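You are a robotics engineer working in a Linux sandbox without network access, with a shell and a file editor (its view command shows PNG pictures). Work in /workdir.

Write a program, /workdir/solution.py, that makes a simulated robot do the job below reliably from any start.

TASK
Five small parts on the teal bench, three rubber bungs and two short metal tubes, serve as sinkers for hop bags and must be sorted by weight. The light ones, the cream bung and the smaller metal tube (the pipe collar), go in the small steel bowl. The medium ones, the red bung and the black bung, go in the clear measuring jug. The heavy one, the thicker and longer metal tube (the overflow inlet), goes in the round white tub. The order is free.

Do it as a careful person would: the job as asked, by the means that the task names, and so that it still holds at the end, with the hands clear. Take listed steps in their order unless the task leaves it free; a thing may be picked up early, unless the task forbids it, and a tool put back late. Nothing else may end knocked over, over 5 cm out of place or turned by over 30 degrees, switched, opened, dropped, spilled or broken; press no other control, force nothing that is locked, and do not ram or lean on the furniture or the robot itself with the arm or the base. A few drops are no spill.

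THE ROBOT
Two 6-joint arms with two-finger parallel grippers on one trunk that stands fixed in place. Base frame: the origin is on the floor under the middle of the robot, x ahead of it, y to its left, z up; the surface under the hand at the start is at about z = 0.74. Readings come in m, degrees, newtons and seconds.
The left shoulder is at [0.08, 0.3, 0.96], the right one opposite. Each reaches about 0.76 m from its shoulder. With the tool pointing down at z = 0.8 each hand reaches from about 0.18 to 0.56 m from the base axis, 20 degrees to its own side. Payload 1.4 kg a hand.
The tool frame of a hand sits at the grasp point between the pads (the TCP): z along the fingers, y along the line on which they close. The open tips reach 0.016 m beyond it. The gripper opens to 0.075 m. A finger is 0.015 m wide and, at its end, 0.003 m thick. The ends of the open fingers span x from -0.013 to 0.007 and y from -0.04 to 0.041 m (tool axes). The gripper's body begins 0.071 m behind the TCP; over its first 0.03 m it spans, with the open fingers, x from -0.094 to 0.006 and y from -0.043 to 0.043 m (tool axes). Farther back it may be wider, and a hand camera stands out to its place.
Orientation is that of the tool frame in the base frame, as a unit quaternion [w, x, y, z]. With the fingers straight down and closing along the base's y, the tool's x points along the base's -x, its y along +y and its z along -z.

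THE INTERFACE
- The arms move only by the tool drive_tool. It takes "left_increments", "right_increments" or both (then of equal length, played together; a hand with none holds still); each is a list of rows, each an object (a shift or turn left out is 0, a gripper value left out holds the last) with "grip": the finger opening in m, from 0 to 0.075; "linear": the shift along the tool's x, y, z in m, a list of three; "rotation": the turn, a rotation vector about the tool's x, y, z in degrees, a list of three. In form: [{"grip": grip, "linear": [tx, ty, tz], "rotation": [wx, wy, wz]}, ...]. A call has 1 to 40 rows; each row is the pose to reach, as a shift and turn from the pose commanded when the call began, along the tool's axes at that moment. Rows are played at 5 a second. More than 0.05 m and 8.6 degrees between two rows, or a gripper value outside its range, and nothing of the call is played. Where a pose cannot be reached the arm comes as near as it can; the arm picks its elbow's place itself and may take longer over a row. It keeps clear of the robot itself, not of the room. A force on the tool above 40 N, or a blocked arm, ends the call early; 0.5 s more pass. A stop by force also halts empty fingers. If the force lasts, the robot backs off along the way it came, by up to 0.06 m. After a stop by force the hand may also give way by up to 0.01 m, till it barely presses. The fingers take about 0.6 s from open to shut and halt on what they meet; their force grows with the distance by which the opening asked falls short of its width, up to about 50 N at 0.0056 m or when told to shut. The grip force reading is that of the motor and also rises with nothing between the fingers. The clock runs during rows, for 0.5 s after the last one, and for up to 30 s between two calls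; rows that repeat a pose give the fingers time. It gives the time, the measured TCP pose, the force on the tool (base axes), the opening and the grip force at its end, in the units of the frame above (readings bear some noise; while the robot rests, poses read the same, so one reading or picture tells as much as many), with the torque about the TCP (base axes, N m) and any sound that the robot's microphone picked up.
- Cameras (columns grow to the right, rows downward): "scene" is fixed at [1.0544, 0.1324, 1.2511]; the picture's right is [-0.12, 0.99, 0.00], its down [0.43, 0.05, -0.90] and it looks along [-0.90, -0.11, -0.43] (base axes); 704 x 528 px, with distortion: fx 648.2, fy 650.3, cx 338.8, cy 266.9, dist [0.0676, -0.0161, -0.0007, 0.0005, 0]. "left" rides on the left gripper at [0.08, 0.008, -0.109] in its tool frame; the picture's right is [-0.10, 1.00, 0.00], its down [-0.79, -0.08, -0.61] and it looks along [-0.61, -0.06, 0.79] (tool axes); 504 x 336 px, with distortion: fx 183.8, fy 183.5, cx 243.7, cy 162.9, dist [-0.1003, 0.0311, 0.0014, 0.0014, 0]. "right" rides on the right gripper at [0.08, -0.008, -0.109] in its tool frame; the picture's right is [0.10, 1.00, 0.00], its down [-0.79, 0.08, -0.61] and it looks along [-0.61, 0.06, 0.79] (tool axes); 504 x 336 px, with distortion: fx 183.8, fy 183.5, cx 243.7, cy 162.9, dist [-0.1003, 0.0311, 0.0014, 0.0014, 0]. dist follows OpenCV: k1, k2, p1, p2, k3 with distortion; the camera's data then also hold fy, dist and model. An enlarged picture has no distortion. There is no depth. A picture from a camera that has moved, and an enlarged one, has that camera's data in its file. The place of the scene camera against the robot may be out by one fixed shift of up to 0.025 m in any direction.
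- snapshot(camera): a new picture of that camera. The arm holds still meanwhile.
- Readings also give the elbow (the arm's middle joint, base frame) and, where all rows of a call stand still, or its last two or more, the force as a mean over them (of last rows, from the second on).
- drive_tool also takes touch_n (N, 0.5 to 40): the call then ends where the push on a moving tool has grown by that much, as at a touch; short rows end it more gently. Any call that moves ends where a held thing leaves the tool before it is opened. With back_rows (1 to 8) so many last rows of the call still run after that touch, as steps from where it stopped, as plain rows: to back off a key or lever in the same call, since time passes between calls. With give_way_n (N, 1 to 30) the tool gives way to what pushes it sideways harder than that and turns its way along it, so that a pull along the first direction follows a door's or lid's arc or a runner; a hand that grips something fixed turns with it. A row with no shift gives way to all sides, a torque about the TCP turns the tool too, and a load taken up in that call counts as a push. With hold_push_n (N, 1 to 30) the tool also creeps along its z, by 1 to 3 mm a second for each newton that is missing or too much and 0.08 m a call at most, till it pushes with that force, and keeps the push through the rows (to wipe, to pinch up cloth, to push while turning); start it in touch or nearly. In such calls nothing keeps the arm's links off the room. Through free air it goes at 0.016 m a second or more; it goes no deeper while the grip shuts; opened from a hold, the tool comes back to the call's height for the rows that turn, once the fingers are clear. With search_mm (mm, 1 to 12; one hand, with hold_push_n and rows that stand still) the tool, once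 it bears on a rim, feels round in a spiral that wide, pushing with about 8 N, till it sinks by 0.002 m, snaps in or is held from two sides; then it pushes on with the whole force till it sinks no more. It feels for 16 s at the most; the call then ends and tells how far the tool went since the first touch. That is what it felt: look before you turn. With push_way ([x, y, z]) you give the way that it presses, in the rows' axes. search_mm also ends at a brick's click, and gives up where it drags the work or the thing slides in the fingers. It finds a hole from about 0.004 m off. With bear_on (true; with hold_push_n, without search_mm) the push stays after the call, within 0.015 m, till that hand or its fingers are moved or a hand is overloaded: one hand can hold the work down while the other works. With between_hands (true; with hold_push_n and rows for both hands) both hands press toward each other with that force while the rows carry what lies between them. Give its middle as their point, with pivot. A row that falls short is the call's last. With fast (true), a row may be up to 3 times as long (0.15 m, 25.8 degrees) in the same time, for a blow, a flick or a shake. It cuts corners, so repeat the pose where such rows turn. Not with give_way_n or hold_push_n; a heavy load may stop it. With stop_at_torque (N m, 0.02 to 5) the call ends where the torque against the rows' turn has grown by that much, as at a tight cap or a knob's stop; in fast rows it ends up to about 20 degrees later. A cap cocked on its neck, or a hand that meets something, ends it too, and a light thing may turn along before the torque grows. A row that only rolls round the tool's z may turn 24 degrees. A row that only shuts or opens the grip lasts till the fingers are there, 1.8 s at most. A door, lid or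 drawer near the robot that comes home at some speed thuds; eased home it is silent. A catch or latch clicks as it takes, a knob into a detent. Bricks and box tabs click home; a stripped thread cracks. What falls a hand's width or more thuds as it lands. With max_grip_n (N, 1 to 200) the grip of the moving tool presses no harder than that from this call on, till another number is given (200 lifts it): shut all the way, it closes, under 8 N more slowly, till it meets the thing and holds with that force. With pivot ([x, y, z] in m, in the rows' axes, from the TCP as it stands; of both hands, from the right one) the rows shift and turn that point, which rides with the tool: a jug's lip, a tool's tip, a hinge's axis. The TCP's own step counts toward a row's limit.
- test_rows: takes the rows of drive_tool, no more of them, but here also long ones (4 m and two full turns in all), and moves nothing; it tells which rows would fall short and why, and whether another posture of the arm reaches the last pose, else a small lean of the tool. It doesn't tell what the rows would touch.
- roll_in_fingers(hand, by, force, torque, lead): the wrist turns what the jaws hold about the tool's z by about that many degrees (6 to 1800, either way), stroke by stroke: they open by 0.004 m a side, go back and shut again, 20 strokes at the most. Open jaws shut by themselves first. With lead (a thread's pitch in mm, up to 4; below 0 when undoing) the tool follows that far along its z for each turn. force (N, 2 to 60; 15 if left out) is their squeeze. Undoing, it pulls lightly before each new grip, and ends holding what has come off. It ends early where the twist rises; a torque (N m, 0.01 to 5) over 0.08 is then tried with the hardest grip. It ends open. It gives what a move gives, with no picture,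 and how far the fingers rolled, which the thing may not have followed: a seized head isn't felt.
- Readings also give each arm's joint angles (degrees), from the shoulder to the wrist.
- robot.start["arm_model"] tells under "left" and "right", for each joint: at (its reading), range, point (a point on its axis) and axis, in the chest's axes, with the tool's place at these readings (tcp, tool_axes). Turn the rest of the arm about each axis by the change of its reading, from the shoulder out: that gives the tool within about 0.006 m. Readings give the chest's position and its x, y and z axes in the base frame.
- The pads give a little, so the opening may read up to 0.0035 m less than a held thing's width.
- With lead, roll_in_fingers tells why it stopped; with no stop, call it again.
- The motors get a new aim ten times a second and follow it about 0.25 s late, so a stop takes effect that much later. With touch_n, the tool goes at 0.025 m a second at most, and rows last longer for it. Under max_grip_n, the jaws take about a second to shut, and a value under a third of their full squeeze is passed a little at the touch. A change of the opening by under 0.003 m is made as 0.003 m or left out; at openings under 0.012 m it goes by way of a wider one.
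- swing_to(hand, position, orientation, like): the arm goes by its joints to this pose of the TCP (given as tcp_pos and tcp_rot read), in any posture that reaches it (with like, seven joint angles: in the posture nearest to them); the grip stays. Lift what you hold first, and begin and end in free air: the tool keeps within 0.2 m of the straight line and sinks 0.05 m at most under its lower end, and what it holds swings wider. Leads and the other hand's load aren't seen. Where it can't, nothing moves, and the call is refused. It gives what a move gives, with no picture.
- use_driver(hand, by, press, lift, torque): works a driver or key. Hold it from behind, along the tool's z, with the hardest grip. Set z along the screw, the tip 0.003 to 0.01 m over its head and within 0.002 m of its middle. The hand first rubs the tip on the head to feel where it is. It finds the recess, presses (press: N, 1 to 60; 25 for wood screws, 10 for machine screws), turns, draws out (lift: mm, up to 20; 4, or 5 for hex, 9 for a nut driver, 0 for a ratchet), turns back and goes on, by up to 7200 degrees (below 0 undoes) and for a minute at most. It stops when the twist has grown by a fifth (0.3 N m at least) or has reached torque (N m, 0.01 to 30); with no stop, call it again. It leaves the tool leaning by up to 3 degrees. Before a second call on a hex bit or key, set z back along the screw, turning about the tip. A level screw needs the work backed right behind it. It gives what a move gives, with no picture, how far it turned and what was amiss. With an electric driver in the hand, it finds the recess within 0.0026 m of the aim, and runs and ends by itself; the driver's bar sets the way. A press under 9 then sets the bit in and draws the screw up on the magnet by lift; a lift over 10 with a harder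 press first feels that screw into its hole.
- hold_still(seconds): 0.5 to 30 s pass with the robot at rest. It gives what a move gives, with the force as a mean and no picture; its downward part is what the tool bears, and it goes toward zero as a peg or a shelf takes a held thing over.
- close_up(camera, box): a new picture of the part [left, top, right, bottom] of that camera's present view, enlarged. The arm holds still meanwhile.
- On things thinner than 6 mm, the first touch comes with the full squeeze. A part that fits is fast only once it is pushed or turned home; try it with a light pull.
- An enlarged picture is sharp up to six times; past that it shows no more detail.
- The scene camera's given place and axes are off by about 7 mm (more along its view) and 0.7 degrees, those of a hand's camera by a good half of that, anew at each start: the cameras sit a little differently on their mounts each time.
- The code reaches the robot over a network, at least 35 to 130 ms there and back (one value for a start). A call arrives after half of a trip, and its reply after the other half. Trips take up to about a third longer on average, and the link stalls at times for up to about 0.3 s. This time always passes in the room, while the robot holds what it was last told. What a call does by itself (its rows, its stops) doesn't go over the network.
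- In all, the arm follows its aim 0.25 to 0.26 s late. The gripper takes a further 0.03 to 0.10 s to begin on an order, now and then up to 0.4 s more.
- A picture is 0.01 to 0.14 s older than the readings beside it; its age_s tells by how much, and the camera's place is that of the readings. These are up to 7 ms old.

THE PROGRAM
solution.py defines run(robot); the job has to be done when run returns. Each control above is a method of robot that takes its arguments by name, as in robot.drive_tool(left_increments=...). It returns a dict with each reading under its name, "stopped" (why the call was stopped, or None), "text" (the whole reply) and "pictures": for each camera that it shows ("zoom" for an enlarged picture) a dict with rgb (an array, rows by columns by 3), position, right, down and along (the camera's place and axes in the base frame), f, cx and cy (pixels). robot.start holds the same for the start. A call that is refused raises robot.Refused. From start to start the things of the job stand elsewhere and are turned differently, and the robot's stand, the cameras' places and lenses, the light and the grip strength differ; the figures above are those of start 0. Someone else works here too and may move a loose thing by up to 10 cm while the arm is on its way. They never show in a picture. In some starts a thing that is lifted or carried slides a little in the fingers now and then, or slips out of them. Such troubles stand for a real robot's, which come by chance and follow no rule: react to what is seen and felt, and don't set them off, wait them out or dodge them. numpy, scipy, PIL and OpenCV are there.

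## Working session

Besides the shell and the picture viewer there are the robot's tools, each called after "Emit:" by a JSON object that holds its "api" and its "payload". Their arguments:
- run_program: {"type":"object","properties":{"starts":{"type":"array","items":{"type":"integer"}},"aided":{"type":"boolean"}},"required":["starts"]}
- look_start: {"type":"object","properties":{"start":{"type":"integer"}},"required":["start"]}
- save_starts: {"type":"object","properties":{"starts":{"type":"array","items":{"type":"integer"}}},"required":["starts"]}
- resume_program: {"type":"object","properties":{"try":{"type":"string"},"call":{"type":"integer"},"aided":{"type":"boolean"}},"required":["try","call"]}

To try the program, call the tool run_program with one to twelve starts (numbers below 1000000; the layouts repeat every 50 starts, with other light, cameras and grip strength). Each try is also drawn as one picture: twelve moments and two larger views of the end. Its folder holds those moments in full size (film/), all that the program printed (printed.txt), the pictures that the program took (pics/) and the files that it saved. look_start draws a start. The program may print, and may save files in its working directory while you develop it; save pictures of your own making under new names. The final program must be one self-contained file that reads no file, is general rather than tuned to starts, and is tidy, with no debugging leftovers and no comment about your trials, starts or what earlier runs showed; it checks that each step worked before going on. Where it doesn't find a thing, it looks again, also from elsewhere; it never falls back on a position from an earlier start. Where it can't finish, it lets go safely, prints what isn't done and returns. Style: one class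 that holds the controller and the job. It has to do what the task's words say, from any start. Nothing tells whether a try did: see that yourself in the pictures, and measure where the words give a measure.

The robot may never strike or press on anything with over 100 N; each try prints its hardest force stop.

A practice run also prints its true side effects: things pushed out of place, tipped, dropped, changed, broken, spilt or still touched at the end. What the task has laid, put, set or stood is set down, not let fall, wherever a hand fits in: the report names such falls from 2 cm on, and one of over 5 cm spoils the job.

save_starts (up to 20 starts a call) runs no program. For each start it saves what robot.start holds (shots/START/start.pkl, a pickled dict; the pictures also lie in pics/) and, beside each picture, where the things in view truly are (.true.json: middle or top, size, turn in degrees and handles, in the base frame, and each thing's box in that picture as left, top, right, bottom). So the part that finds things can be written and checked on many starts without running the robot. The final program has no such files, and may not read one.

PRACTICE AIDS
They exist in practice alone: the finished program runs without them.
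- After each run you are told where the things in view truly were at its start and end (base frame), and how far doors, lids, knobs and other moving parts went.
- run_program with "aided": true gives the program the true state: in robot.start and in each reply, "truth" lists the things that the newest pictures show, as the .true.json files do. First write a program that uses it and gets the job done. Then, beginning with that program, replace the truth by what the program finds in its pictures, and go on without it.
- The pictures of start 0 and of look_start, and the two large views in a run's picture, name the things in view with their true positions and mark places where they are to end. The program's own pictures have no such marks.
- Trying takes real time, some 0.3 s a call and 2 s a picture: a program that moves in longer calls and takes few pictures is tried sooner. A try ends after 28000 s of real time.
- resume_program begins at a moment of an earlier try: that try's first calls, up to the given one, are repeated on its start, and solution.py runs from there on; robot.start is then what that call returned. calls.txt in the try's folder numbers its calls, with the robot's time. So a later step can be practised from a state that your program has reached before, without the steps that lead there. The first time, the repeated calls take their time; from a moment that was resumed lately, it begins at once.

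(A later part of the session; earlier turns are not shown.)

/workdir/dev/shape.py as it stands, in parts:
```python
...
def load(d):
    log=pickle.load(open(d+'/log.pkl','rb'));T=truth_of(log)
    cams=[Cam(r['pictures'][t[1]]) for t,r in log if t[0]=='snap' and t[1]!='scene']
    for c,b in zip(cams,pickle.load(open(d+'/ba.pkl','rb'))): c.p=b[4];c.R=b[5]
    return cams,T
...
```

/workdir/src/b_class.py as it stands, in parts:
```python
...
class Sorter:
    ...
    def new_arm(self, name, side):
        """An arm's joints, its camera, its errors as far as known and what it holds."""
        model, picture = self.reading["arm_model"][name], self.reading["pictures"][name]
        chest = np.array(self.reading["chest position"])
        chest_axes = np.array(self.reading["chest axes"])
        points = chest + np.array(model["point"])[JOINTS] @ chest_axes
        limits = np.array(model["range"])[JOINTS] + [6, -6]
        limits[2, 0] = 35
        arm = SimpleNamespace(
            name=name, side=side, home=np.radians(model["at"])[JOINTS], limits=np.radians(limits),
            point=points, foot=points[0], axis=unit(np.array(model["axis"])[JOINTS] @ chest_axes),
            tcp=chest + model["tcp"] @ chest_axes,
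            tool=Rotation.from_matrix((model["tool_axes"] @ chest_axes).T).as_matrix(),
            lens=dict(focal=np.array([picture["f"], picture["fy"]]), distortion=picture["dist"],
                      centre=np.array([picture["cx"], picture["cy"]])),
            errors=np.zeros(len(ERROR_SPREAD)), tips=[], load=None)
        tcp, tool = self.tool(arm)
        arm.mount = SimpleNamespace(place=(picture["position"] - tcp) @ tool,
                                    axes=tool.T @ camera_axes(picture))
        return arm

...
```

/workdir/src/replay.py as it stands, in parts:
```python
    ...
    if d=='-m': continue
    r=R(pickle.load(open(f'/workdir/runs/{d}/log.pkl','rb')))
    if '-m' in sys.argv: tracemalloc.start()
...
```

Emit:
{"api": "run_program", "payload": {"starts": [30,31,32,33,34,35,36,37,38,39]}}

```text
start 30: the program ran to its end; ended at 431 s after 355 calls; force stops 0; side effects: none; picture: runs/028_start30/film.png
truly, at the start (base frame, m): pipe collar middle [0.41, 0.27, 0.749], turned -90.0 degrees; weighing bowl middle [0.582, 0.255, 0.763], turned 157.0 degrees; rubber bung middle [0.343, 0.156, 0.754], turned 149.0 degrees; rubber bung middle [0.496, -0.001, 0.754], turned -9.0 degrees; measuring jug middle [0.63, 0.074, 0.812], turned 95.0 degrees; rubber bung middle [0.415, 0.045, 0.754], turned 22.0 degrees; overflow inlet middle [0.4, -0.14, 0.753], turned -90.0 degrees; grist tub middle [0.579, -0.162, 0.783], turned 106.0 degrees; teaspoon middle [0.57, -0.47, 0.747], turned -85.0 degrees; yeast glass middle [0.695, -0.31, 0.79], turned -90.0 degrees; lid middle [0.725, -0.11, 0.829], turned -83.0 degrees; hop jar middle [0.725, -0.11, 0.786], turned -83.0 degrees; crown cap middle [0.74, -0.5, 0.743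], turned -90.0 degrees; lid middle [0.65, -0.64, 0.859], turned -102.0 degrees; grain scoop middle [0.765, 0.13, 0.761], turned -87.0 degrees; malt jar middle [0.65, -0.64, 0.801], turned -102.0 degrees
truly, at the end (base frame, m): pipe collar middle [0.575, 0.234, 0.756], turned -108.0 degrees; weighing bowl middle [0.582, 0.255, 0.763], turned 156.0 degrees; rubber bung middle [0.582, 0.27, 0.761], turned 179.0 degrees; measuring jug middle [0.629, 0.073, 0.812], turned 95.0 degrees; overflow inlet middle [0.58, -0.161, 0.757], turned -75.0 degrees; grist tub middle [0.579, -0.162, 0.783], turned 106.0 degrees; teaspoon middle [0.57, -0.47, 0.747], turned -85.0 degrees; left bench drawer middle [0.45, 0.26, 0.628], slid to 0.0 (shut 0.0, open 0.34); right bench drawer middle [0.45, -0.64, 0.628], slid to 0.0 (shut 0.0, open 0.34); lid middle [0.65, -0.64, 0.859], turned -102.0 degrees; middle bench drawer middle [0.45, -0.19, 0.628], slid to 0.0 (shut 0.0, open 0.34)
truly, parts that move: middle bench drawer slides from 0 (shut) to 340 (open) mm: 0 at the start, 0 to 0 on the way, 0 at the end; left bench drawer slides from 0 (shut) to 340 (open) mm: 0 at the start, 0 to 0 on the way, 0 at the end; right bench drawer slides from 0 (shut) to 340 (open) mm: 0 at the start, 0 to 0 on the way, 0 at the end; kitchen scale tare button slides from 0 (shut) to 2 (open) mm: -0 at the start, -0 to -0 on the way, -0 at the end
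Setback: something keeps the hand out of the measuring jug.

start 31: the program ran to its end; ended at 360 s after 279 calls; force stops 0; side effects: none; picture: runs/028_start31/film.png
truly, at the start (base frame, m): pipe collar middle [0.36, 0.17, 0.749], turned -90.0 degrees; weighing bowl middle [0.582, 0.298, 0.763], turned 106.0 degrees; rubber bung middle [0.307, 0.02, 0.754], turned -150.0 degrees; rubber bung middle [0.293, -0.156, 0.754], turned 146.0 degrees; measuring jug middle [0.489, -0.057, 0.812], turned 4.0 degrees; rubber bung middle [0.256, -0.058, 0.754], turned -123.0 degrees; overflow inlet middle [0.35, -0.24, 0.753], turned -90.0 degrees; grist tub middle [0.487, -0.363, 0.783], turned -9.0 degrees; middle bench drawer middle [0.4, -0.29, 0.628], slid to 0.0 (shut 0.0, open 0.34); yeast glass middle [0.645, -0.41, 0.79], turned -90.0 degrees; lid middle [0.675, -0.21, 0.829], turned -83.0 degrees; hop jar middle [0.675, -0.21, 0.786], turned -83.0 degrees; teaspoon middle [0.52, -0.57, 0.747], turned -85.0 degrees; kitchen scale tare button middle [0.764, -0.225, 0.759], slid to -0.0 (shut 0.0, open 0.002); grain scoop middle [0.715, 0.03, 0.761], turned -87.0 degrees; grain bowl middle [0.829, 0.301, 0.79], turned -75.0 degrees
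truly, at the end (base frame, m): pipe collar middle [0.581, 0.315, 0.756], turned -89.0 degrees; weighing bowl middle [0.582, 0.298, 0.763], turned 106.0 degrees; rubber bung middle [0.582, 0.281, 0.761], turned -105.0 degrees; measuring jug middle [0.491, -0.055, 0.812], turned 4.0 degrees; overflow inlet middle [0.489, -0.365, 0.757], turned -105.0 degrees; grist tub middle [0.487, -0.363, 0.783], turned -9.0 degrees; teaspoon middle [0.52, -0.57, 0.747], turned -85.0 degrees; middle bench drawer middle [0.4, -0.29, 0.628], slid to 0.0 (shut 0.0, open 0.34); yeast glass middle [0.645, -0.41, 0.79], turned -90.0 degrees
truly, parts that move: middle bench drawer slides from 0 (shut) to 340 (open) mm: 0 at the start, 0 to 0 on the way, 0 at the end; kitchen scale tare button slides from 0 (shut) to 2 (open) mm: -0 at the start, -0 to -0 on the way, -0 at the end; left bench drawer slides from 0 (shut) to 340 (open) mm: 0 at the start, 0 to 0 on the way, 0 at the end

start 32: the program ran to its end; ended at 359 s after 283 calls; force stops 0; side effects: none; picture: runs/028_start32/film.png
truly, at the start (base frame, m): pipe collar middle [0.36, 0.27, 0.749], turned -90.0 degrees; weighing bowl middle [0.464, 0.387, 0.763], turned 139.0 degrees; rubber bung middle [0.432, 0.152, 0.754], turned -100.0 degrees; rubber bung middle [0.262, -0.066, 0.754], turned 43.0 degrees; measuring jug middle [0.574, 0.097, 0.812], turned -81.0 degrees; rubber bung middle [0.274, 0.117, 0.754], turned -4.0 degrees; overflow inlet middle [0.35, -0.14, 0.753], turned -90.0 degrees; grist tub middle [0.531, -0.092, 0.783], turned 92.0 degrees; teaspoon middle [0.52, -0.47, 0.747], turned -85.0 degrees; yeast glass middle [0.645, -0.31, 0.79], turned -90.0 degrees; lid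 middle [0.675, -0.11, 0.829], turned -83.0 degrees; hop jar middle [0.675, -0.11, 0.786], turned -83.0 degrees; crown cap middle [0.69, -0.5, 0.743], turned -90.0 degrees; grain scoop middle [0.715, 0.13, 0.761], turned -87.0 degrees; lid middle [0.6, -0.64, 0.859], turned -102.0 degrees; malt jar middle [0.6, -0.64, 0.801], turned -102.0 degrees
truly, at the end (base frame, m): pipe collar middle [0.459, 0.404, 0.756], turned -76.0 degrees; weighing bowl middle [0.464, 0.387, 0.763], turned 139.0 degrees; rubber bung middle [0.468, 0.371, 0.761], turned -69.0 degrees; measuring jug middle [0.582, 0.093, 0.812], turned -82.0 degrees; overflow inlet middle [0.532, -0.095, 0.757], turned -60.0 degrees; grist tub middle [0.531, -0.092, 0.783], turned 92.0 degrees; teaspoon middle [0.52, -0.47, 0.747], turned -85.0 degrees; lid middle [0.6, -0.64, 0.859], turned -102.0 degrees; yeast glass middle [0.645, -0.31, 0.79], turned -90.0 degrees; middle bench drawer middle [0.4, -0.19, 0.628], slid to 0.0 (shut 0.0, open 0.34); malt jar middle [0.6, -0.64, 0.801], turned -102.0 degrees
truly, parts that move: kitchen scale tare button slides from 0 (shut) to 2 (open) mm: -0 at the start, -0 to -0 on the way, -0 at the end; capper bell slides from 0 (shut) to 32 (open) mm: 0 at the start, 0 to 0 on the way, 0 at the end; middle bench drawer slides from 0 (shut) to 340 (open) mm: 0 at the start, 0 to 0 on the way, 0 at the end; left bench drawer slides from 0 (shut) to 340 (open) mm: 0 at the start, 0 to 0 on the way, 0 at the end

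start 33: the program ran to its end; ended at 360 s after 277 calls; force stops 0; side effects: none; picture: runs/028_start33/film.png
truly, at the start (base frame, m): pipe collar middle [0.36, 0.17, 0.749], turned -90.0 degrees; weighing bowl middle [0.544, 0.141, 0.763], turned 35.0 degrees; rubber bung middle [0.397, 0.096, 0.754], turned 8.0 degrees; rubber bung middle [0.348, -0.164, 0.754], turned -96.0 degrees; measuring jug middle [0.526, -0.047, 0.812], turned 2.0 degrees; rubber bung middle [0.262, 0.001, 0.754], turned 150.0 degrees; overflow inlet middle [0.35, -0.24, 0.753], turned -90.0 degrees; grist tub middle [0.529, -0.235, 0.783], turned -96.0 degrees; yeast glass middle [0.645, -0.41, 0.79], turned -90.0 degrees; lid middle [0.675, -0.21, 0.829], turned -83.0 degrees; hop jar middle [0.675, -0.21, 0.786], turned -83.0 degrees; teaspoon middle [0.52, -0.57, 0.747], turned -85.0 degrees; kitchen scale tare button middle [0.764, -0.225, 0.759], slid to -0.0 (shut 0.0, open 0.002); grain scoop middle [0.715, 0.03, 0.761], turned -87.0 degrees; grain bowl middle [0.829, 0.301, 0.79], turned -75.0 degrees; crown cap middle [0.69, -0.6, 0.743], turned -90.0 degrees
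truly, at the end (base frame, m): pipe collar middle [0.539, 0.124, 0.756], turned -103.0 degrees; weighing bowl middle [0.544, 0.141, 0.763], turned 35.0 degrees; rubber bung middle [0.548, 0.156, 0.761], turned 24.0 degrees; measuring jug middle [0.533, -0.043, 0.812], turned 2.0 degrees; grist tub middle [0.529, -0.235, 0.783], turned -96.0 degrees; teaspoon middle [0.52, -0.57, 0.747], turned -85.0 degrees; yeast glass middle [0.645, -0.41, 0.79], turned -90.0 degrees
truly, parts that move: kitchen scale tare button slides from 0 (shut) to 2 (open) mm: -0 at the start, -0 to -0 on the way, -0 at the end; middle bench drawer slides from 0 (shut) to 340 (open) mm: 0 at the start, 0 to 0 on the way, 0 at the end

start 34: the program ran to its end; ended at 362 s after 284 calls; force stops 0; side effects: none; picture: runs/028_start34/film.png
truly, at the start (base frame, m): pipe collar middle [0.41, 0.22, 0.749], turned -90.0 degrees; weighing bowl middle [0.546, 0.221, 0.763], turned -18.0 degrees; rubber bung middle [0.351, 0.096, 0.754], turned -95.0 degrees; rubber bung middle [0.336, -0.098, 0.754], turned -18.0 degrees; measuring jug middle [0.581, 0.012, 0.812], turned -3.0 degrees; rubber bung middle [0.311, -0.018, 0.754], turned -71.0 degrees; overflow inlet middle [0.4, -0.19, 0.753], turned -90.0 degrees; grist tub middle [0.547, -0.194, 0.783], turned -5.0 degrees; middle bench drawer middle [0.45, -0.24, 0.628], slid to 0.0 (shut 0.0, open 0.34); left bench drawer middle [0.45, 0.21, 0.628], slid to 0.0 (shut 0.0, open 0.34); yeast glass middle [0.695, -0.36, 0.79], turned -90.0 degrees; teaspoon middle [0.57, -0.52, 0.747], turned -85.0 degrees; lid middle [0.725, -0.16, 0.829], turned -83.0 degrees; hop jar middle [0.725, -0.16, 0.786], turned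 -83.0 degrees; crown cap middle [0.74, -0.55, 0.743], turned -90.0 degrees
truly, at the end (base frame, m): pipe collar middle [0.55, 0.238, 0.756], turned -107.0 degrees; weighing bowl middle [0.546, 0.221, 0.763], turned -18.0 degrees; rubber bung middle [0.541, 0.204, 0.761], turned -79.0 degrees; measuring jug middle [0.583, 0.011, 0.812], turned -3.0 degrees; grist tub middle [0.547, -0.194, 0.783], turned -5.0 degrees; teaspoon middle [0.57, -0.52, 0.747], turned -85.0 degrees; middle bench drawer middle [0.45, -0.24, 0.628], slid to 0.0 (shut 0.0, open 0.34); left bench drawer middle [0.45, 0.21, 0.628], slid to 0.0 (shut 0.0, open 0.34); yeast glass middle [0.695, -0.36, 0.79], turned -90.0 degrees
truly, parts that move: middle bench drawer slides from 0 (shut) to 340 (open) mm: 0 at the start, 0 to 0 on the way, 0 at the end; left bench drawer slides from 0 (shut) to 340 (open) mm: 0 at the start, 0 to 0 on the way, 0 at the end; kitchen scale tare button slides from 0 (shut) to 2 (open) mm: -0 at the start, -0 to -0 on the way, -0 at the end

start 35: the program ran to its end; ended at 341 s after 285 calls; force stops 0; side effects: none; picture: runs/028_start35/film.png
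truly, at the start (base frame, m): pipe collar middle [0.31, 0.22, 0.749], turned -90.0 degrees; weighing bowl middle [0.465, 0.194, 0.763], turned 107.0 degrees; rubber bung middle [0.255, 0.063, 0.754], turned 68.0 degrees; rubber bung middle [0.394, -0.033, 0.754], turned -36.0 degrees; measuring jug middle [0.531, -0.017, 0.812], turned 85.0 degrees; rubber bung middle [0.281, -0.01, 0.754], turned -30.0 degrees; overflow inlet middle [0.3, -0.19, 0.753], turned -90.0 degrees; grist tub middle [0.462, -0.242, 0.783], turned 176.0 degrees; yeast glass middle [0.595, -0.36, 0.79], turned -90.0 degrees; lid middle [0.625, -0.16, 0.829], turned -83.0 degrees; teaspoon middle [0.47, -0.52, 0.747], turned -85.0 degrees; hop jar middle [0.625, -0.16, 0.786], turned -83.0 degrees; crown cap middle [0.64, -0.49, 0.743], turned -90.0 degrees; kitchen scale tare button middle [0.714, -0.175, 0.759], slid to -0.0 (shut 0.0, open 0.002); grain scoop middle [0.665, 0.08, 0.761], turned -87.0 degrees; crown cap middle [0.64, -0.55, 0.743], turned -90.0 degrees
truly, at the end (base frame, m): pipe collar middle [0.469, 0.211, 0.756], turned -108.0 degrees; weighing bowl middle [0.465, 0.194, 0.763], turned 107.0 degrees; rubber bung middle [0.46, 0.178, 0.761], turned 113.0 degrees; measuring jug middle [0.535, -0.015, 0.812], turned 86.0 degrees; overflow inlet middle [0.446, -0.249, 0.757], turned -74.0 degrees; grist tub middle [0.462, -0.242, 0.783], turned 176.0 degrees; teaspoon middle [0.47, -0.52, 0.747], turned -85.0 degrees; yeast glass middle [0.595, -0.36, 0.79], turned -90.0 degrees; lid middle [0.55, -0.69, 0.859], turned -102.0 degrees; malt jar middle [0.55, -0.69, 0.801], turned -102.0 degrees; crown cap middle [0.64, -0.49, 0.743], turned -90.0 degrees; crown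 cap middle [0.64, -0.55, 0.743], turned -90.0 degrees; lid middle [0.625, -0.16, 0.829], turned -83.0 degrees
truly, parts that move: kitchen scale tare button slides from 0 (shut) to 2 (open) mm: -0 at the start, -0 to -0 on the way, -0 at the end; dial turns from 0 (shut) to 355 (open) degrees: 0 at the start, 0 to 0 on the way, 0 at the end

start 36: the program ran to its end; ended at 339 s after 286 calls; force stops 0; side effects: none; picture: runs/028_start36/film.png
truly, at the start (base frame, m): pipe collar middle [0.41, 0.22, 0.749], turned -90.0 degrees; weighing bowl middle [0.54, 0.25, 0.763], turned -101.0 degrees; rubber bung middle [0.374, 0.026, 0.754], turned -149.0 degrees; rubber bung middle [0.293, -0.098, 0.754], turned 75.0 degrees; measuring jug middle [0.526, -0.035, 0.812], turned 103.0 degrees; rubber bung middle [0.304, 0.002, 0.754], turned -15.0 degrees; overflow inlet middle [0.4, -0.19, 0.753], turned -90.0 degrees; grist tub middle [0.538, -0.227, 0.783], turned -179.0 degrees; middle bench drawer middle [0.45, -0.24, 0.628], slid to 0.0 (shut 0.0, open 0.34); left bench drawer middle [0.45, 0.21, 0.628], slid to 0.0 (shut 0.0, open 0.34); yeast glass middle [0.695, -0.36, 0.79], turned -90.0 degrees; teaspoon middle [0.57, -0.52, 0.747], turned -85.0 degrees; lid middle [0.725, -0.16, 0.829], turned -83.0 degrees; hop jar middle [0.725, -0.16, 0.786], turned -83.0 degrees
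truly, at the end (base frame, m): pipe collar middle [0.539, 0.231, 0.756], turned -90.0 degrees; weighing bowl middle [0.54, 0.25, 0.763], turned -101.0 degrees; rubber bung middle [0.551, 0.267, 0.761], turned -111.0 degrees; measuring jug middle [0.53, -0.033, 0.812], turned 104.0 degrees; grist tub middle [0.538, -0.227, 0.783], turned -179.0 degrees; teaspoon middle [0.57, -0.52, 0.747], turned -85.0 degrees; middle bench drawer middle [0.45, -0.24, 0.628], slid to 0.0 (shut 0.0, open 0.34); left bench drawer middle [0.45, 0.21, 0.628], slid to 0.0 (shut 0.0, open 0.34); yeast glass middle [0.695, -0.36, 0.79], turned -90.0 degrees
truly, parts that move: middle bench drawer slides from 0 (shut) to 340 (open) mm: 0 at the start, 0 to 0 on the way, 0 at the end; left bench drawer slides from 0 (shut) to 340 (open) mm: 0 at the start, 0 to 0 on the way, 0 at the end; kitchen scale tare button slides from 0 (shut) to 2 (open) mm: -0 at the start, -0 to -0 on the way, -0 at the end

start 37: the program ran to its end; ended at 336 s after 284 calls; force stops 0; side effects: none; picture: runs/028_start37/film.png
truly, at the start (base frame, m): pipe collar middle [0.36, 0.27, 0.749], turned -90.0 degrees; weighing bowl middle [0.51, 0.367, 0.763], turned -22.0 degrees; rubber bung middle [0.328, 0.14, 0.754], turned -149.0 degrees; rubber bung middle [0.303, 0.04, 0.754], turned 152.0 degrees; measuring jug middle [0.562, 0.092, 0.812], turned -104.0 degrees; rubber bung middle [0.398, 0.109, 0.754], turned 165.0 degrees; overflow inlet middle [0.35, -0.14, 0.753], turned -90.0 degrees; grist tub middle [0.521, -0.172, 0.783], turned -175.0 degrees; teaspoon middle [0.52, -0.47, 0.747], turned -85.0 degrees; yeast glass middle [0.645, -0.31, 0.79], turned -90.0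 degrees; lid middle [0.675, -0.11, 0.829], turned -83.0 degrees; hop jar middle [0.675, -0.11, 0.786], turned -83.0 degrees; grain scoop middle [0.715, 0.13, 0.761], turned -87.0 degrees; lid middle [0.6, -0.64, 0.859], turned -102.0 degrees; malt jar middle [0.6, -0.64, 0.801], turned -102.0 degrees; beer bottle middle [0.83, -0.38, 0.853], turned -67.0 degrees
truly, at the end (base frame, m): pipe collar middle [0.504, 0.383, 0.756], turned -76.0 degrees; weighing bowl middle [0.51, 0.367, 0.763], turned -21.0 degrees; rubber bung middle [0.512, 0.35, 0.761], turned -104.0 degrees; measuring jug middle [0.563, 0.092, 0.812], turned -104.0 degrees; overflow inlet middle [0.523, -0.173, 0.757], turned -76.0 degrees; grist tub middle [0.521, -0.172, 0.783], turned -175.0 degrees; teaspoon middle [0.52, -0.47, 0.747], turned -85.0 degrees; lid middle [0.6, -0.64, 0.859], turned -102.0 degrees; yeast glass middle [0.645, -0.31, 0.79], turned -90.0 degrees; malt jar middle [0.6, -0.64, 0.801], turned -102.0 degrees
truly, parts that move: kitchen scale tare button slides from 0 (shut) to 2 (open) mm: -0 at the start, -0 to -0 on the way, -0 at the end; capper bell slides from 0 (shut) to 32 (open) mm: 0 at the start, 0 to 0 on the way, 0 at the end; middle bench drawer slides from 0 (shut) to 340 (open) mm: 0 at the start, 0 to 0 on the way, 0 at the end

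start 38: the program ran to its end; ended at 374 s after 295 calls; force stops 0; side effects: none; picture: runs/028_start38/film.png
truly, at the start (base frame, m): pipe collar middle [0.36, 0.17, 0.749], turned -90.0 degrees; weighing bowl middle [0.502, 0.157, 0.763], turned 7.0 degrees; rubber bung middle [0.319, 0.031, 0.754], turned -15.0 degrees; rubber bung middle [0.374, -0.1, 0.754], turned -176.0 degrees; measuring jug middle [0.566, -0.024, 0.812], turned -102.0 degrees; rubber bung middle [0.3, -0.042, 0.754], turned 87.0 degrees; overflow inlet middle [0.35, -0.24, 0.753], turned -90.0 degrees; grist tub middle [0.504, -0.254, 0.783], turned -16.0 degrees; yeast glass middle [0.645, -0.41, 0.79], turned -90.0 degrees; lid middle [0.675, -0.21, 0.829], turned -83.0 degrees; hop jar middle [0.675, -0.21, 0.786], turned -83.0 degrees; teaspoon middle [0.52, -0.57, 0.747], turned -85.0 degrees; grain scoop middle [0.715, 0.03, 0.761], turned -87.0 degrees; crown cap middle [0.69, -0.6, 0.743], turned -90.0 degrees; grain bowl middle [0.829, 0.301, 0.79], turned -75.0 degrees
truly, at the end (base frame, m): pipe collar middle [0.492, 0.138, 0.756], turned -119.0 degrees; weighing bowl middle [0.502, 0.157, 0.763], turned 7.0 degrees; rubber bung middle [0.504, 0.172, 0.761], turned 60.0 degrees; measuring jug middle [0.569, -0.023, 0.812], turned -103.0 degrees; grist tub middle [0.504, -0.254, 0.783], turned -16.0 degrees; teaspoon middle [0.52, -0.57, 0.747], turned -85.0 degrees; middle bench drawer middle [0.4, -0.29, 0.628], slid to 0.0 (shut 0.0, open 0.34); yeast glass middle [0.645, -0.41, 0.79], turned -90.0 degrees
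truly, parts that move: kitchen scale tare button slides from 0 (shut) to 2 (open) mm: -0 at the start, -0 to -0 on the way, -0 at the end; left bench drawer slides from 0 (shut) to 340 (open) mm: 0 at the start, 0 to 0 on the way, 0 at the end; middle bench drawer slides from 0 (shut) to 340 (open) mm: 0 at the start, 0 to 0 on the way, 0 at the end

start 39: the program ran to its end; ended at 346 s after 278 calls; force stops 0; side effects: none; picture: runs/028_start39/film.png
truly, at the start (base frame, m): pipe collar middle [0.41, 0.22, 0.749], turned -90.0 degrees; weighing bowl middle [0.546, 0.331, 0.763], turned -171.0 degrees; rubber bung middle [0.336, 0.08, 0.754], turned 73.0 degrees; rubber bung middle [0.445, -0.027, 0.754], turned -137.0 degrees; measuring jug middle [0.623, 0.041, 0.812], turned 85.0 degrees; rubber bung middle [0.498, 0.041, 0.754], turned -90.0 degrees; overflow inlet middle [0.4, -0.19, 0.753], turned -90.0 degrees; grist tub middle [0.572, -0.179, 0.783], turned -79.0 degrees; yeast glass middle [0.695, -0.36, 0.79], turned -90.0 degrees; teaspoon middle [0.57, -0.52, 0.747], turned -85.0 degrees; lid middle [0.725, -0.16, 0.829], turned -83.0 degrees; hop jar middle [0.725, -0.16, 0.786], turned -83.0 degrees; crown cap middle [0.74, -0.49, 0.743], turned -90.0 degrees; crown cap middle [0.74, -0.55, 0.743], turned -90.0 degrees; grain scoop middle [0.765, 0.08, 0.761], turned -87.0 degrees
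truly, at the end (base frame, m): pipe collar middle [0.545, 0.348, 0.756], turned -92.0 degrees; weighing bowl middle [0.546, 0.331, 0.763], turned -171.0 degrees; rubber bung middle [0.548, 0.314, 0.761], turned 118.0 degrees; measuring jug middle [0.624, 0.041, 0.812], turned 85.0 degrees; grist tub middle [0.572, -0.179, 0.783], turned -79.0 degrees; teaspoon middle [0.57, -0.52, 0.747], turned -85.0 degrees; middle bench drawer middle [0.45, -0.24, 0.628], slid to 0.0 (shut 0.0, open 0.34); left bench drawer middle [0.45, 0.21, 0.628], slid to 0.0 (shut 0.0, open 0.34); yeast glass middle [0.695, -0.36, 0.79], turned -90.0 degrees
truly, parts that move: middle bench drawer slides from 0 (shut) to 340 (open) mm: 0 at the start, 0 to 0 on the way, 0 at the end; left bench drawer slides from 0 (shut) to 340 (open) mm: 0 at the start, 0 to 0 on the way, 0 at the end; kitchen scale tare button slides from 0 (shut) to 2 (open) mm: -0 at the start, -0 to -0 on the way, -0 at the end
```

```bash
cd /workdir; cat > src/verify.py <<'E'
"""Montage for unaided runs: the jug in the last film frame, and the hand picture that looks best into the tub."""
import sys,glob,json,re,numpy as np,cv2
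def proj(c,p):
    l=np.array([c['right'],c['down'],c['along']])@(np.array(p)-c['position']); x,y=l[:2]/l[2]; r=x*x+y*y; k=c.get('dist',[0]*5); s=1+k[0]*r+k[1]*r*r
    return np.array([x*s*c['f']+c['cx'],y*s*c.get('fy',c['f'])+c['cy']]),l[2]
def crop(im,uv,h,n=250):
    M=np.array([[n/2/h,0,n/2-uv[0]*n/2/h],[0,n/2/h,n/2-uv[1]*n/2/h]]); return cv2.warpAffine(im,M,(n,n),flags=cv2.INTER_CUBIC)
tiles=[]
for a in sys.argv[1:]:
    d,jx,jy,tx,ty=a.split(','); jug=[float(jx),float(jy),0.79]; tub=[float(tx),float(ty),0.757]
    d=f'/workdir/runs/{d}'; c=json.load(open(d+'/pics/000_scene.json')); im=cv2.imread(sorted(glob.glob(d+'/film/*'))[-1])
    k=im.shape[1]/704; uv,z=proj(c,jug); t=crop(im,uv*k,k*0.085*c['f']/z)
    g=t.astype(float); lo,hi=np.percentile(g,[1,99]); t=np.uint8(np.clip((g-lo)/(hi-lo),0,1)*255)
    cv2.putText(t,d.split('start')[1],(4,20),0,0.7,(0,255,255),2)
    best=None
    fs=sorted(glob.glob(d+'/pics/*_right.json')+glob.glob(d+'/pics/*_left.json'))
    for i,f in enumerate(fs):
        c=json.load(open(f)); v=np.array(c['position'])-tub; uv,z=proj(c,tub)
        if z>0 and 0<uv[0]<504 and 0<uv[1]<336 and np.hypot(*v[:2])/v[2]<0.9 and v[2]>0.12 and i>len(fs)*0.5: best=(f,uv,z,c)
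    if best:
        f,uv,z,c=best; u=crop(cv2.imread(f[:-4]+'png'),uv,0.11*c['f']/z); cv2.putText(u,f.split('/')[-1][:-5],(4,20),0,0.6,(0,255,255),2)
    else: u=np.zeros_like(t)
    tiles.append(np.vstack([t,u]))
while len(tiles)%5: tiles.append(np.zeros_like(tiles[0]))
cv2.imwrite('/tmp/v.png',np.vstack([np.hstack(tiles[i:i+5]) for i in range(0,len(tiles),5)]))
E
python src/verify.py 028_start30,.629,.06,.579,-.162 028_start31,.48,-.055,.487,-.363 028_start32,.582,.105,.531,-.092 028_start33,.52,-.043,.529,-.235 028_start34,.57,.011,.547,-.194 028_start35,.535,-.028,.462,-.242 028_start36,.53,-.045,.538,-.227 028_start37,.565,.105,.521,-.172 028_start38,.571,-.01,.504,-.254 028_start39,.624,.028,.572,-.179
```

```text
(no output)
```

View /tmp/v.png

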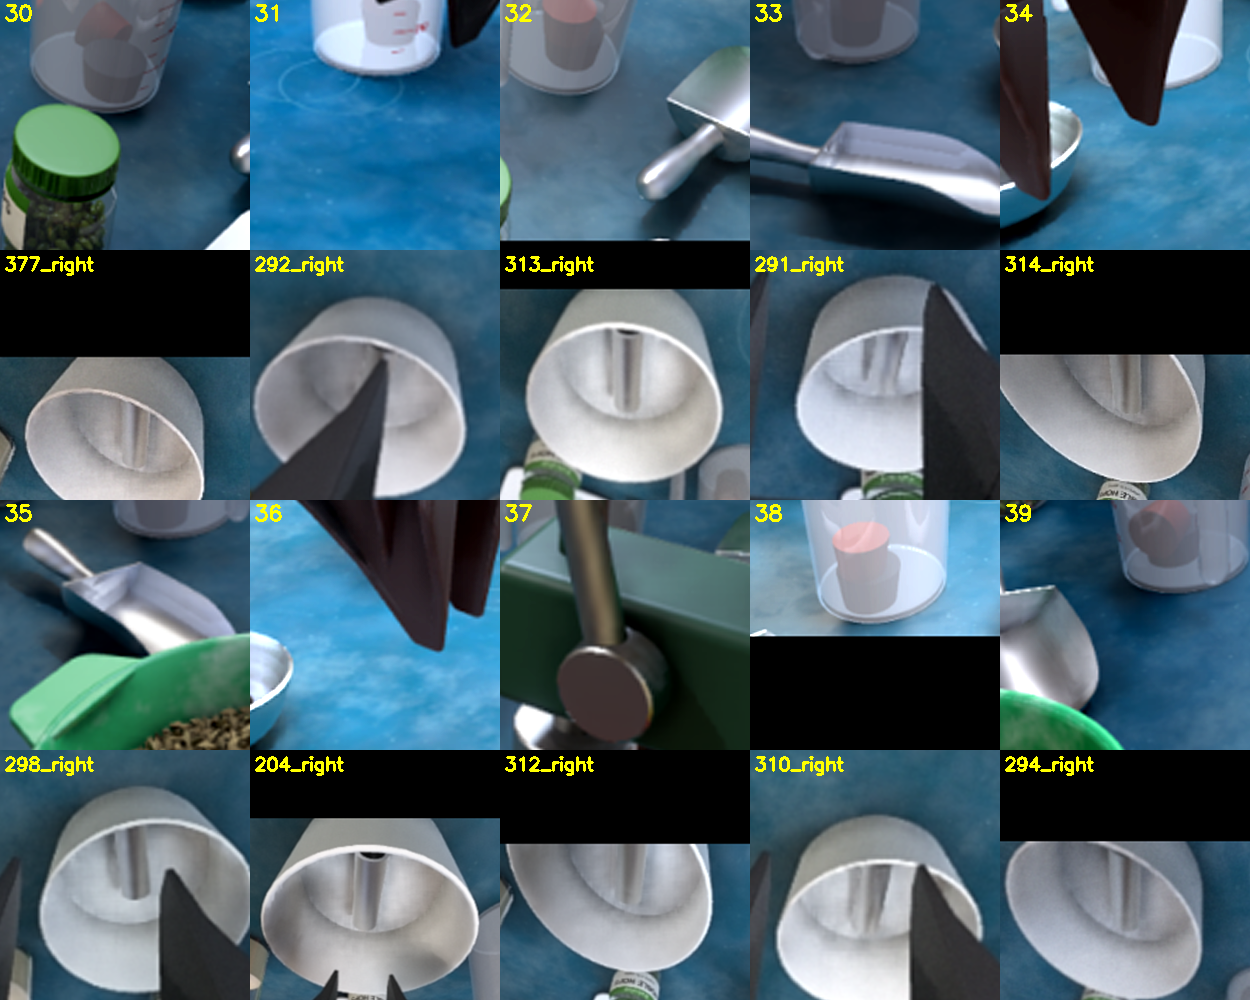

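```bash
cd /workdir; python - <<'E'
import cv2,glob,numpy as np
T=[]
for s in range(30,40):
    im=cv2.imread(sorted(glob.glob(f'runs/028_start{s}/film/*'))[-1]); print(im.shape,cv2.imread(f'runs/028_start{s}/pics/000_scene.png').shape)
    im=cv2.resize(im,(440,330)); cv2.putText(im,str(s),(4,20),0,0.7,(0,255,255),2); T.append(im)
T+=[T[0]*0]*2
cv2.imwrite('/tmp/v.png',np.vstack([np.hstack(T[i:i+3]) for i in range(0,12,3)]))
E
```

```text
(400, 640, 3) (528, 704, 3)
(400, 640, 3) (528, 704, 3)
(400, 640, 3) (528, 704, 3)
(400, 640, 3) (528, 704, 3)
(400, 640, 3) (528, 704, 3)
(400, 640, 3) (528, 704, 3)
(400, 640, 3) (528, 704, 3)
(400, 640, 3) (528, 704, 3)
(400, 640, 3) (528, 704, 3)
(400, 640, 3) (528, 704, 3)
```

View /tmp/v.png

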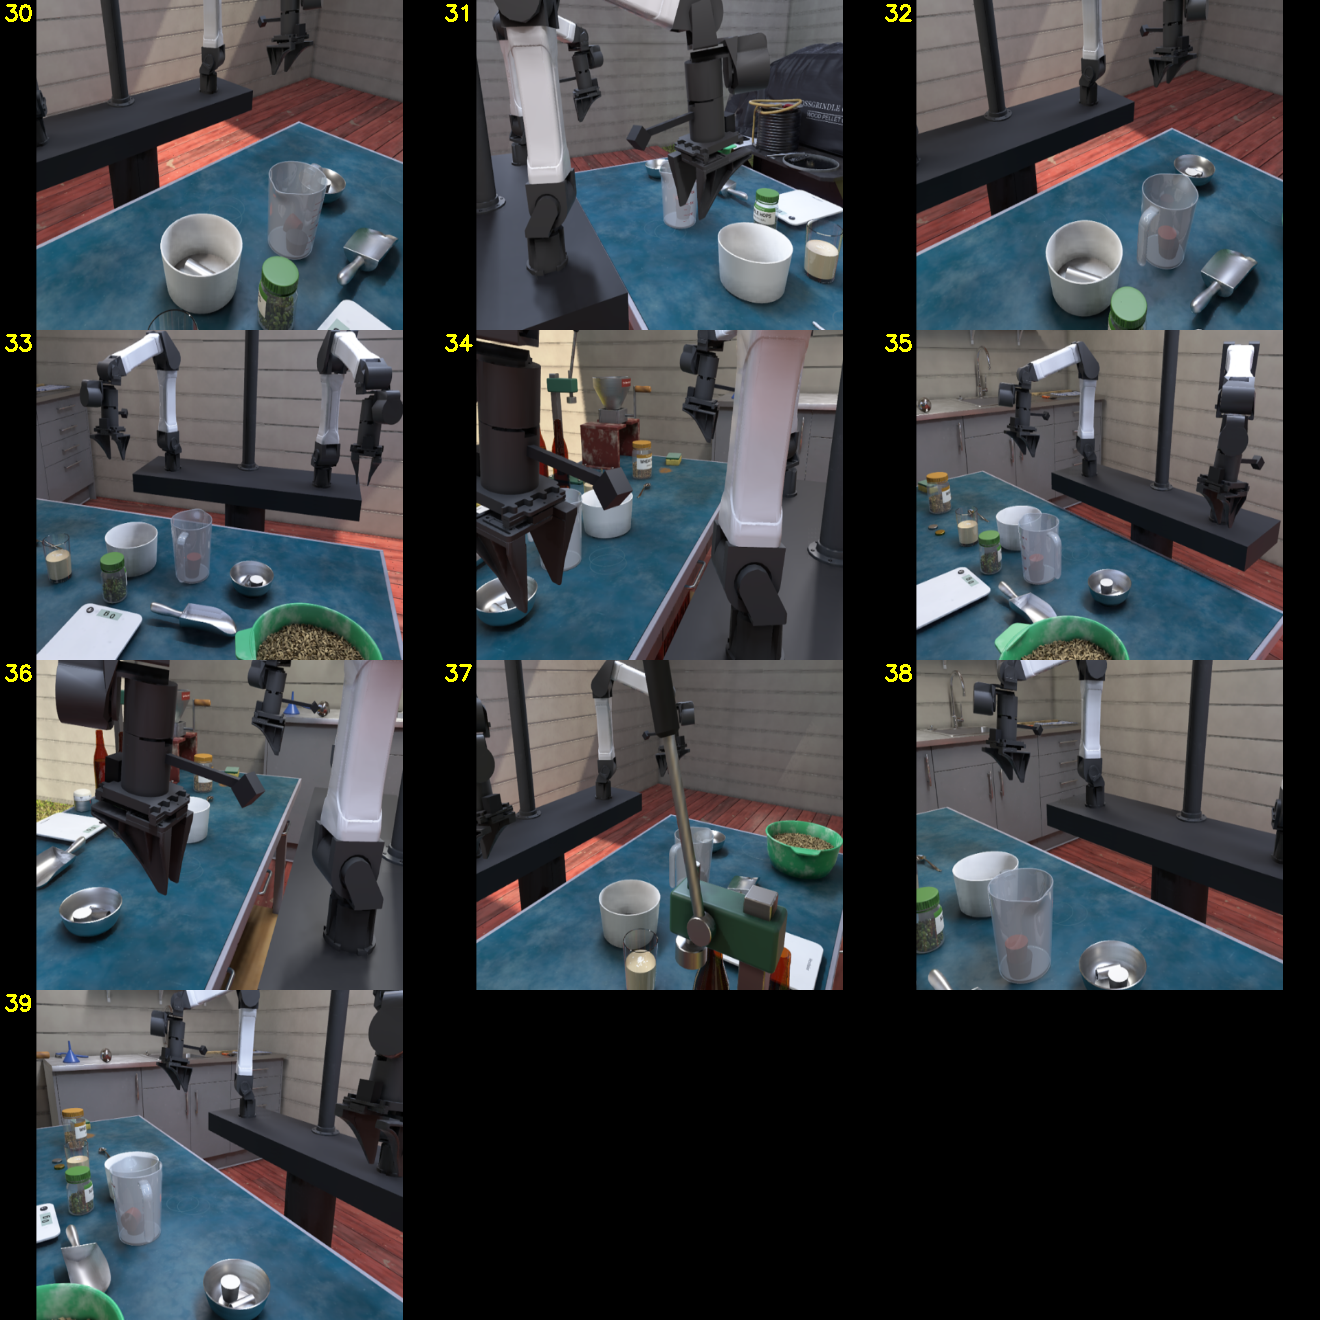

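```bash
cd /workdir; cat > src/verify.py <<'E'
"""Montage for unaided runs: the jug in the last film frame and in late hand pictures, and the tub."""
import sys,glob,json,re,numpy as np,cv2
def proj(c,p):
    l=np.array([c['right'],c['down'],c['along']])@(np.array(p)-c['position']); x,y=l[:2]/l[2]; r=x*x+y*y; k=c.get('dist',[0]*5); s=1+k[0]*r+k[1]*r*r
    return np.array([x*s*c['f']+c['cx'],y*s*c.get('fy',c['f'])+c['cy']]),l[2]
def crop(im,uv,h,label,n=250):
    M=np.array([[n/2/h,0,n/2-uv[0]*n/2/h],[0,n/2/h,n/2-uv[1]*n/2/h]]); t=cv2.warpAffine(im,M,(n,n),flags=cv2.INTER_CUBIC)
    g=t.astype(float); lo,hi=np.percentile(g[g.sum(2)>0],[1,99]); t=np.uint8(np.clip((g-lo)/(hi-lo),0,1)*255)
    cv2.putText(t,label,(4,20),0,0.6,(0,255,255),2); return t
rows=[]
for a in sys.argv[1:]:
    d,jx,jy,tx,ty=a.split(','); jug=[float(jx),float(jy),0.78]; tub=[float(tx),float(ty),0.757]
    d=f'/workdir/runs/{d}'; c=json.load(open(d+'/pics/000_scene.json')); im=cv2.imread(sorted(glob.glob(d+'/film/*'))[-1])
    k=400/528; uv,z=proj(c,jug); T=[crop(im,uv*k+[53.3,0],k*0.085*c['f']/z,d.split('start')[1])]
    fs=sorted(glob.glob(d+'/pics/*_right.json')+glob.glob(d+'/pics/*_left.json'))
    cand=[]
    for f in fs[-7:]:
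        c=json.load(open(f)); uv,z=proj(c,jug)
        if z>0 and 15<uv[0]<490 and 15<uv[1]<320: cand.append((np.linalg.norm(np.subtract(c['position'],jug)),f,uv,z,c))
    for _,f,uv,z,c in sorted(cand,key=lambda x:x[0])[:3]: T.append(crop(cv2.imread(f[:-4]+'png'),uv,0.11*c['f']/z,f.split('/')[-1][:-5]))
    T+=[T[0]*0]*(4-len(T)); best=None
    for i,f in enumerate(fs):
        c=json.load(open(f)); v=np.array(c['position'])-tub; uv,z=proj(c,tub)
        if z>0 and 0<uv[0]<504 and 0<uv[1]<336 and np.hypot(*v[:2])/v[2]<0.9 and v[2]>0.12 and i>len(fs)*0.5: best=(f,uv,z,c)
    if best: f,uv,z,c=best; T.append(crop(cv2.imread(f[:-4]+'png'),uv,0.11*c['f']/z,f.split('/')[-1][:-5]))
    else: T.append(T[0]*0)
    rows.append(np.hstack(T))
for i in range(0,len(rows),5): cv2.imwrite(f'/tmp/v{i//5}.png',np.vstack(rows[i:i+5]))
E
python src/verify.py 028_start30,.629,.06,.579,-.162 028_start31,.48,-.055,.487,-.363 028_start32,.582,.105,.531,-.092 028_start33,.52,-.043,.529,-.235 028_start34,.57,.011,.547,-.194 028_start35,.535,-.028,.462,-.242 028_start36,.53,-.045,.538,-.227 028_start37,.565,.105,.521,-.172 028_start38,.571,-.01,.504,-.254 028_start39,.624,.028,.572,-.179
```

```text
(no output)
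```

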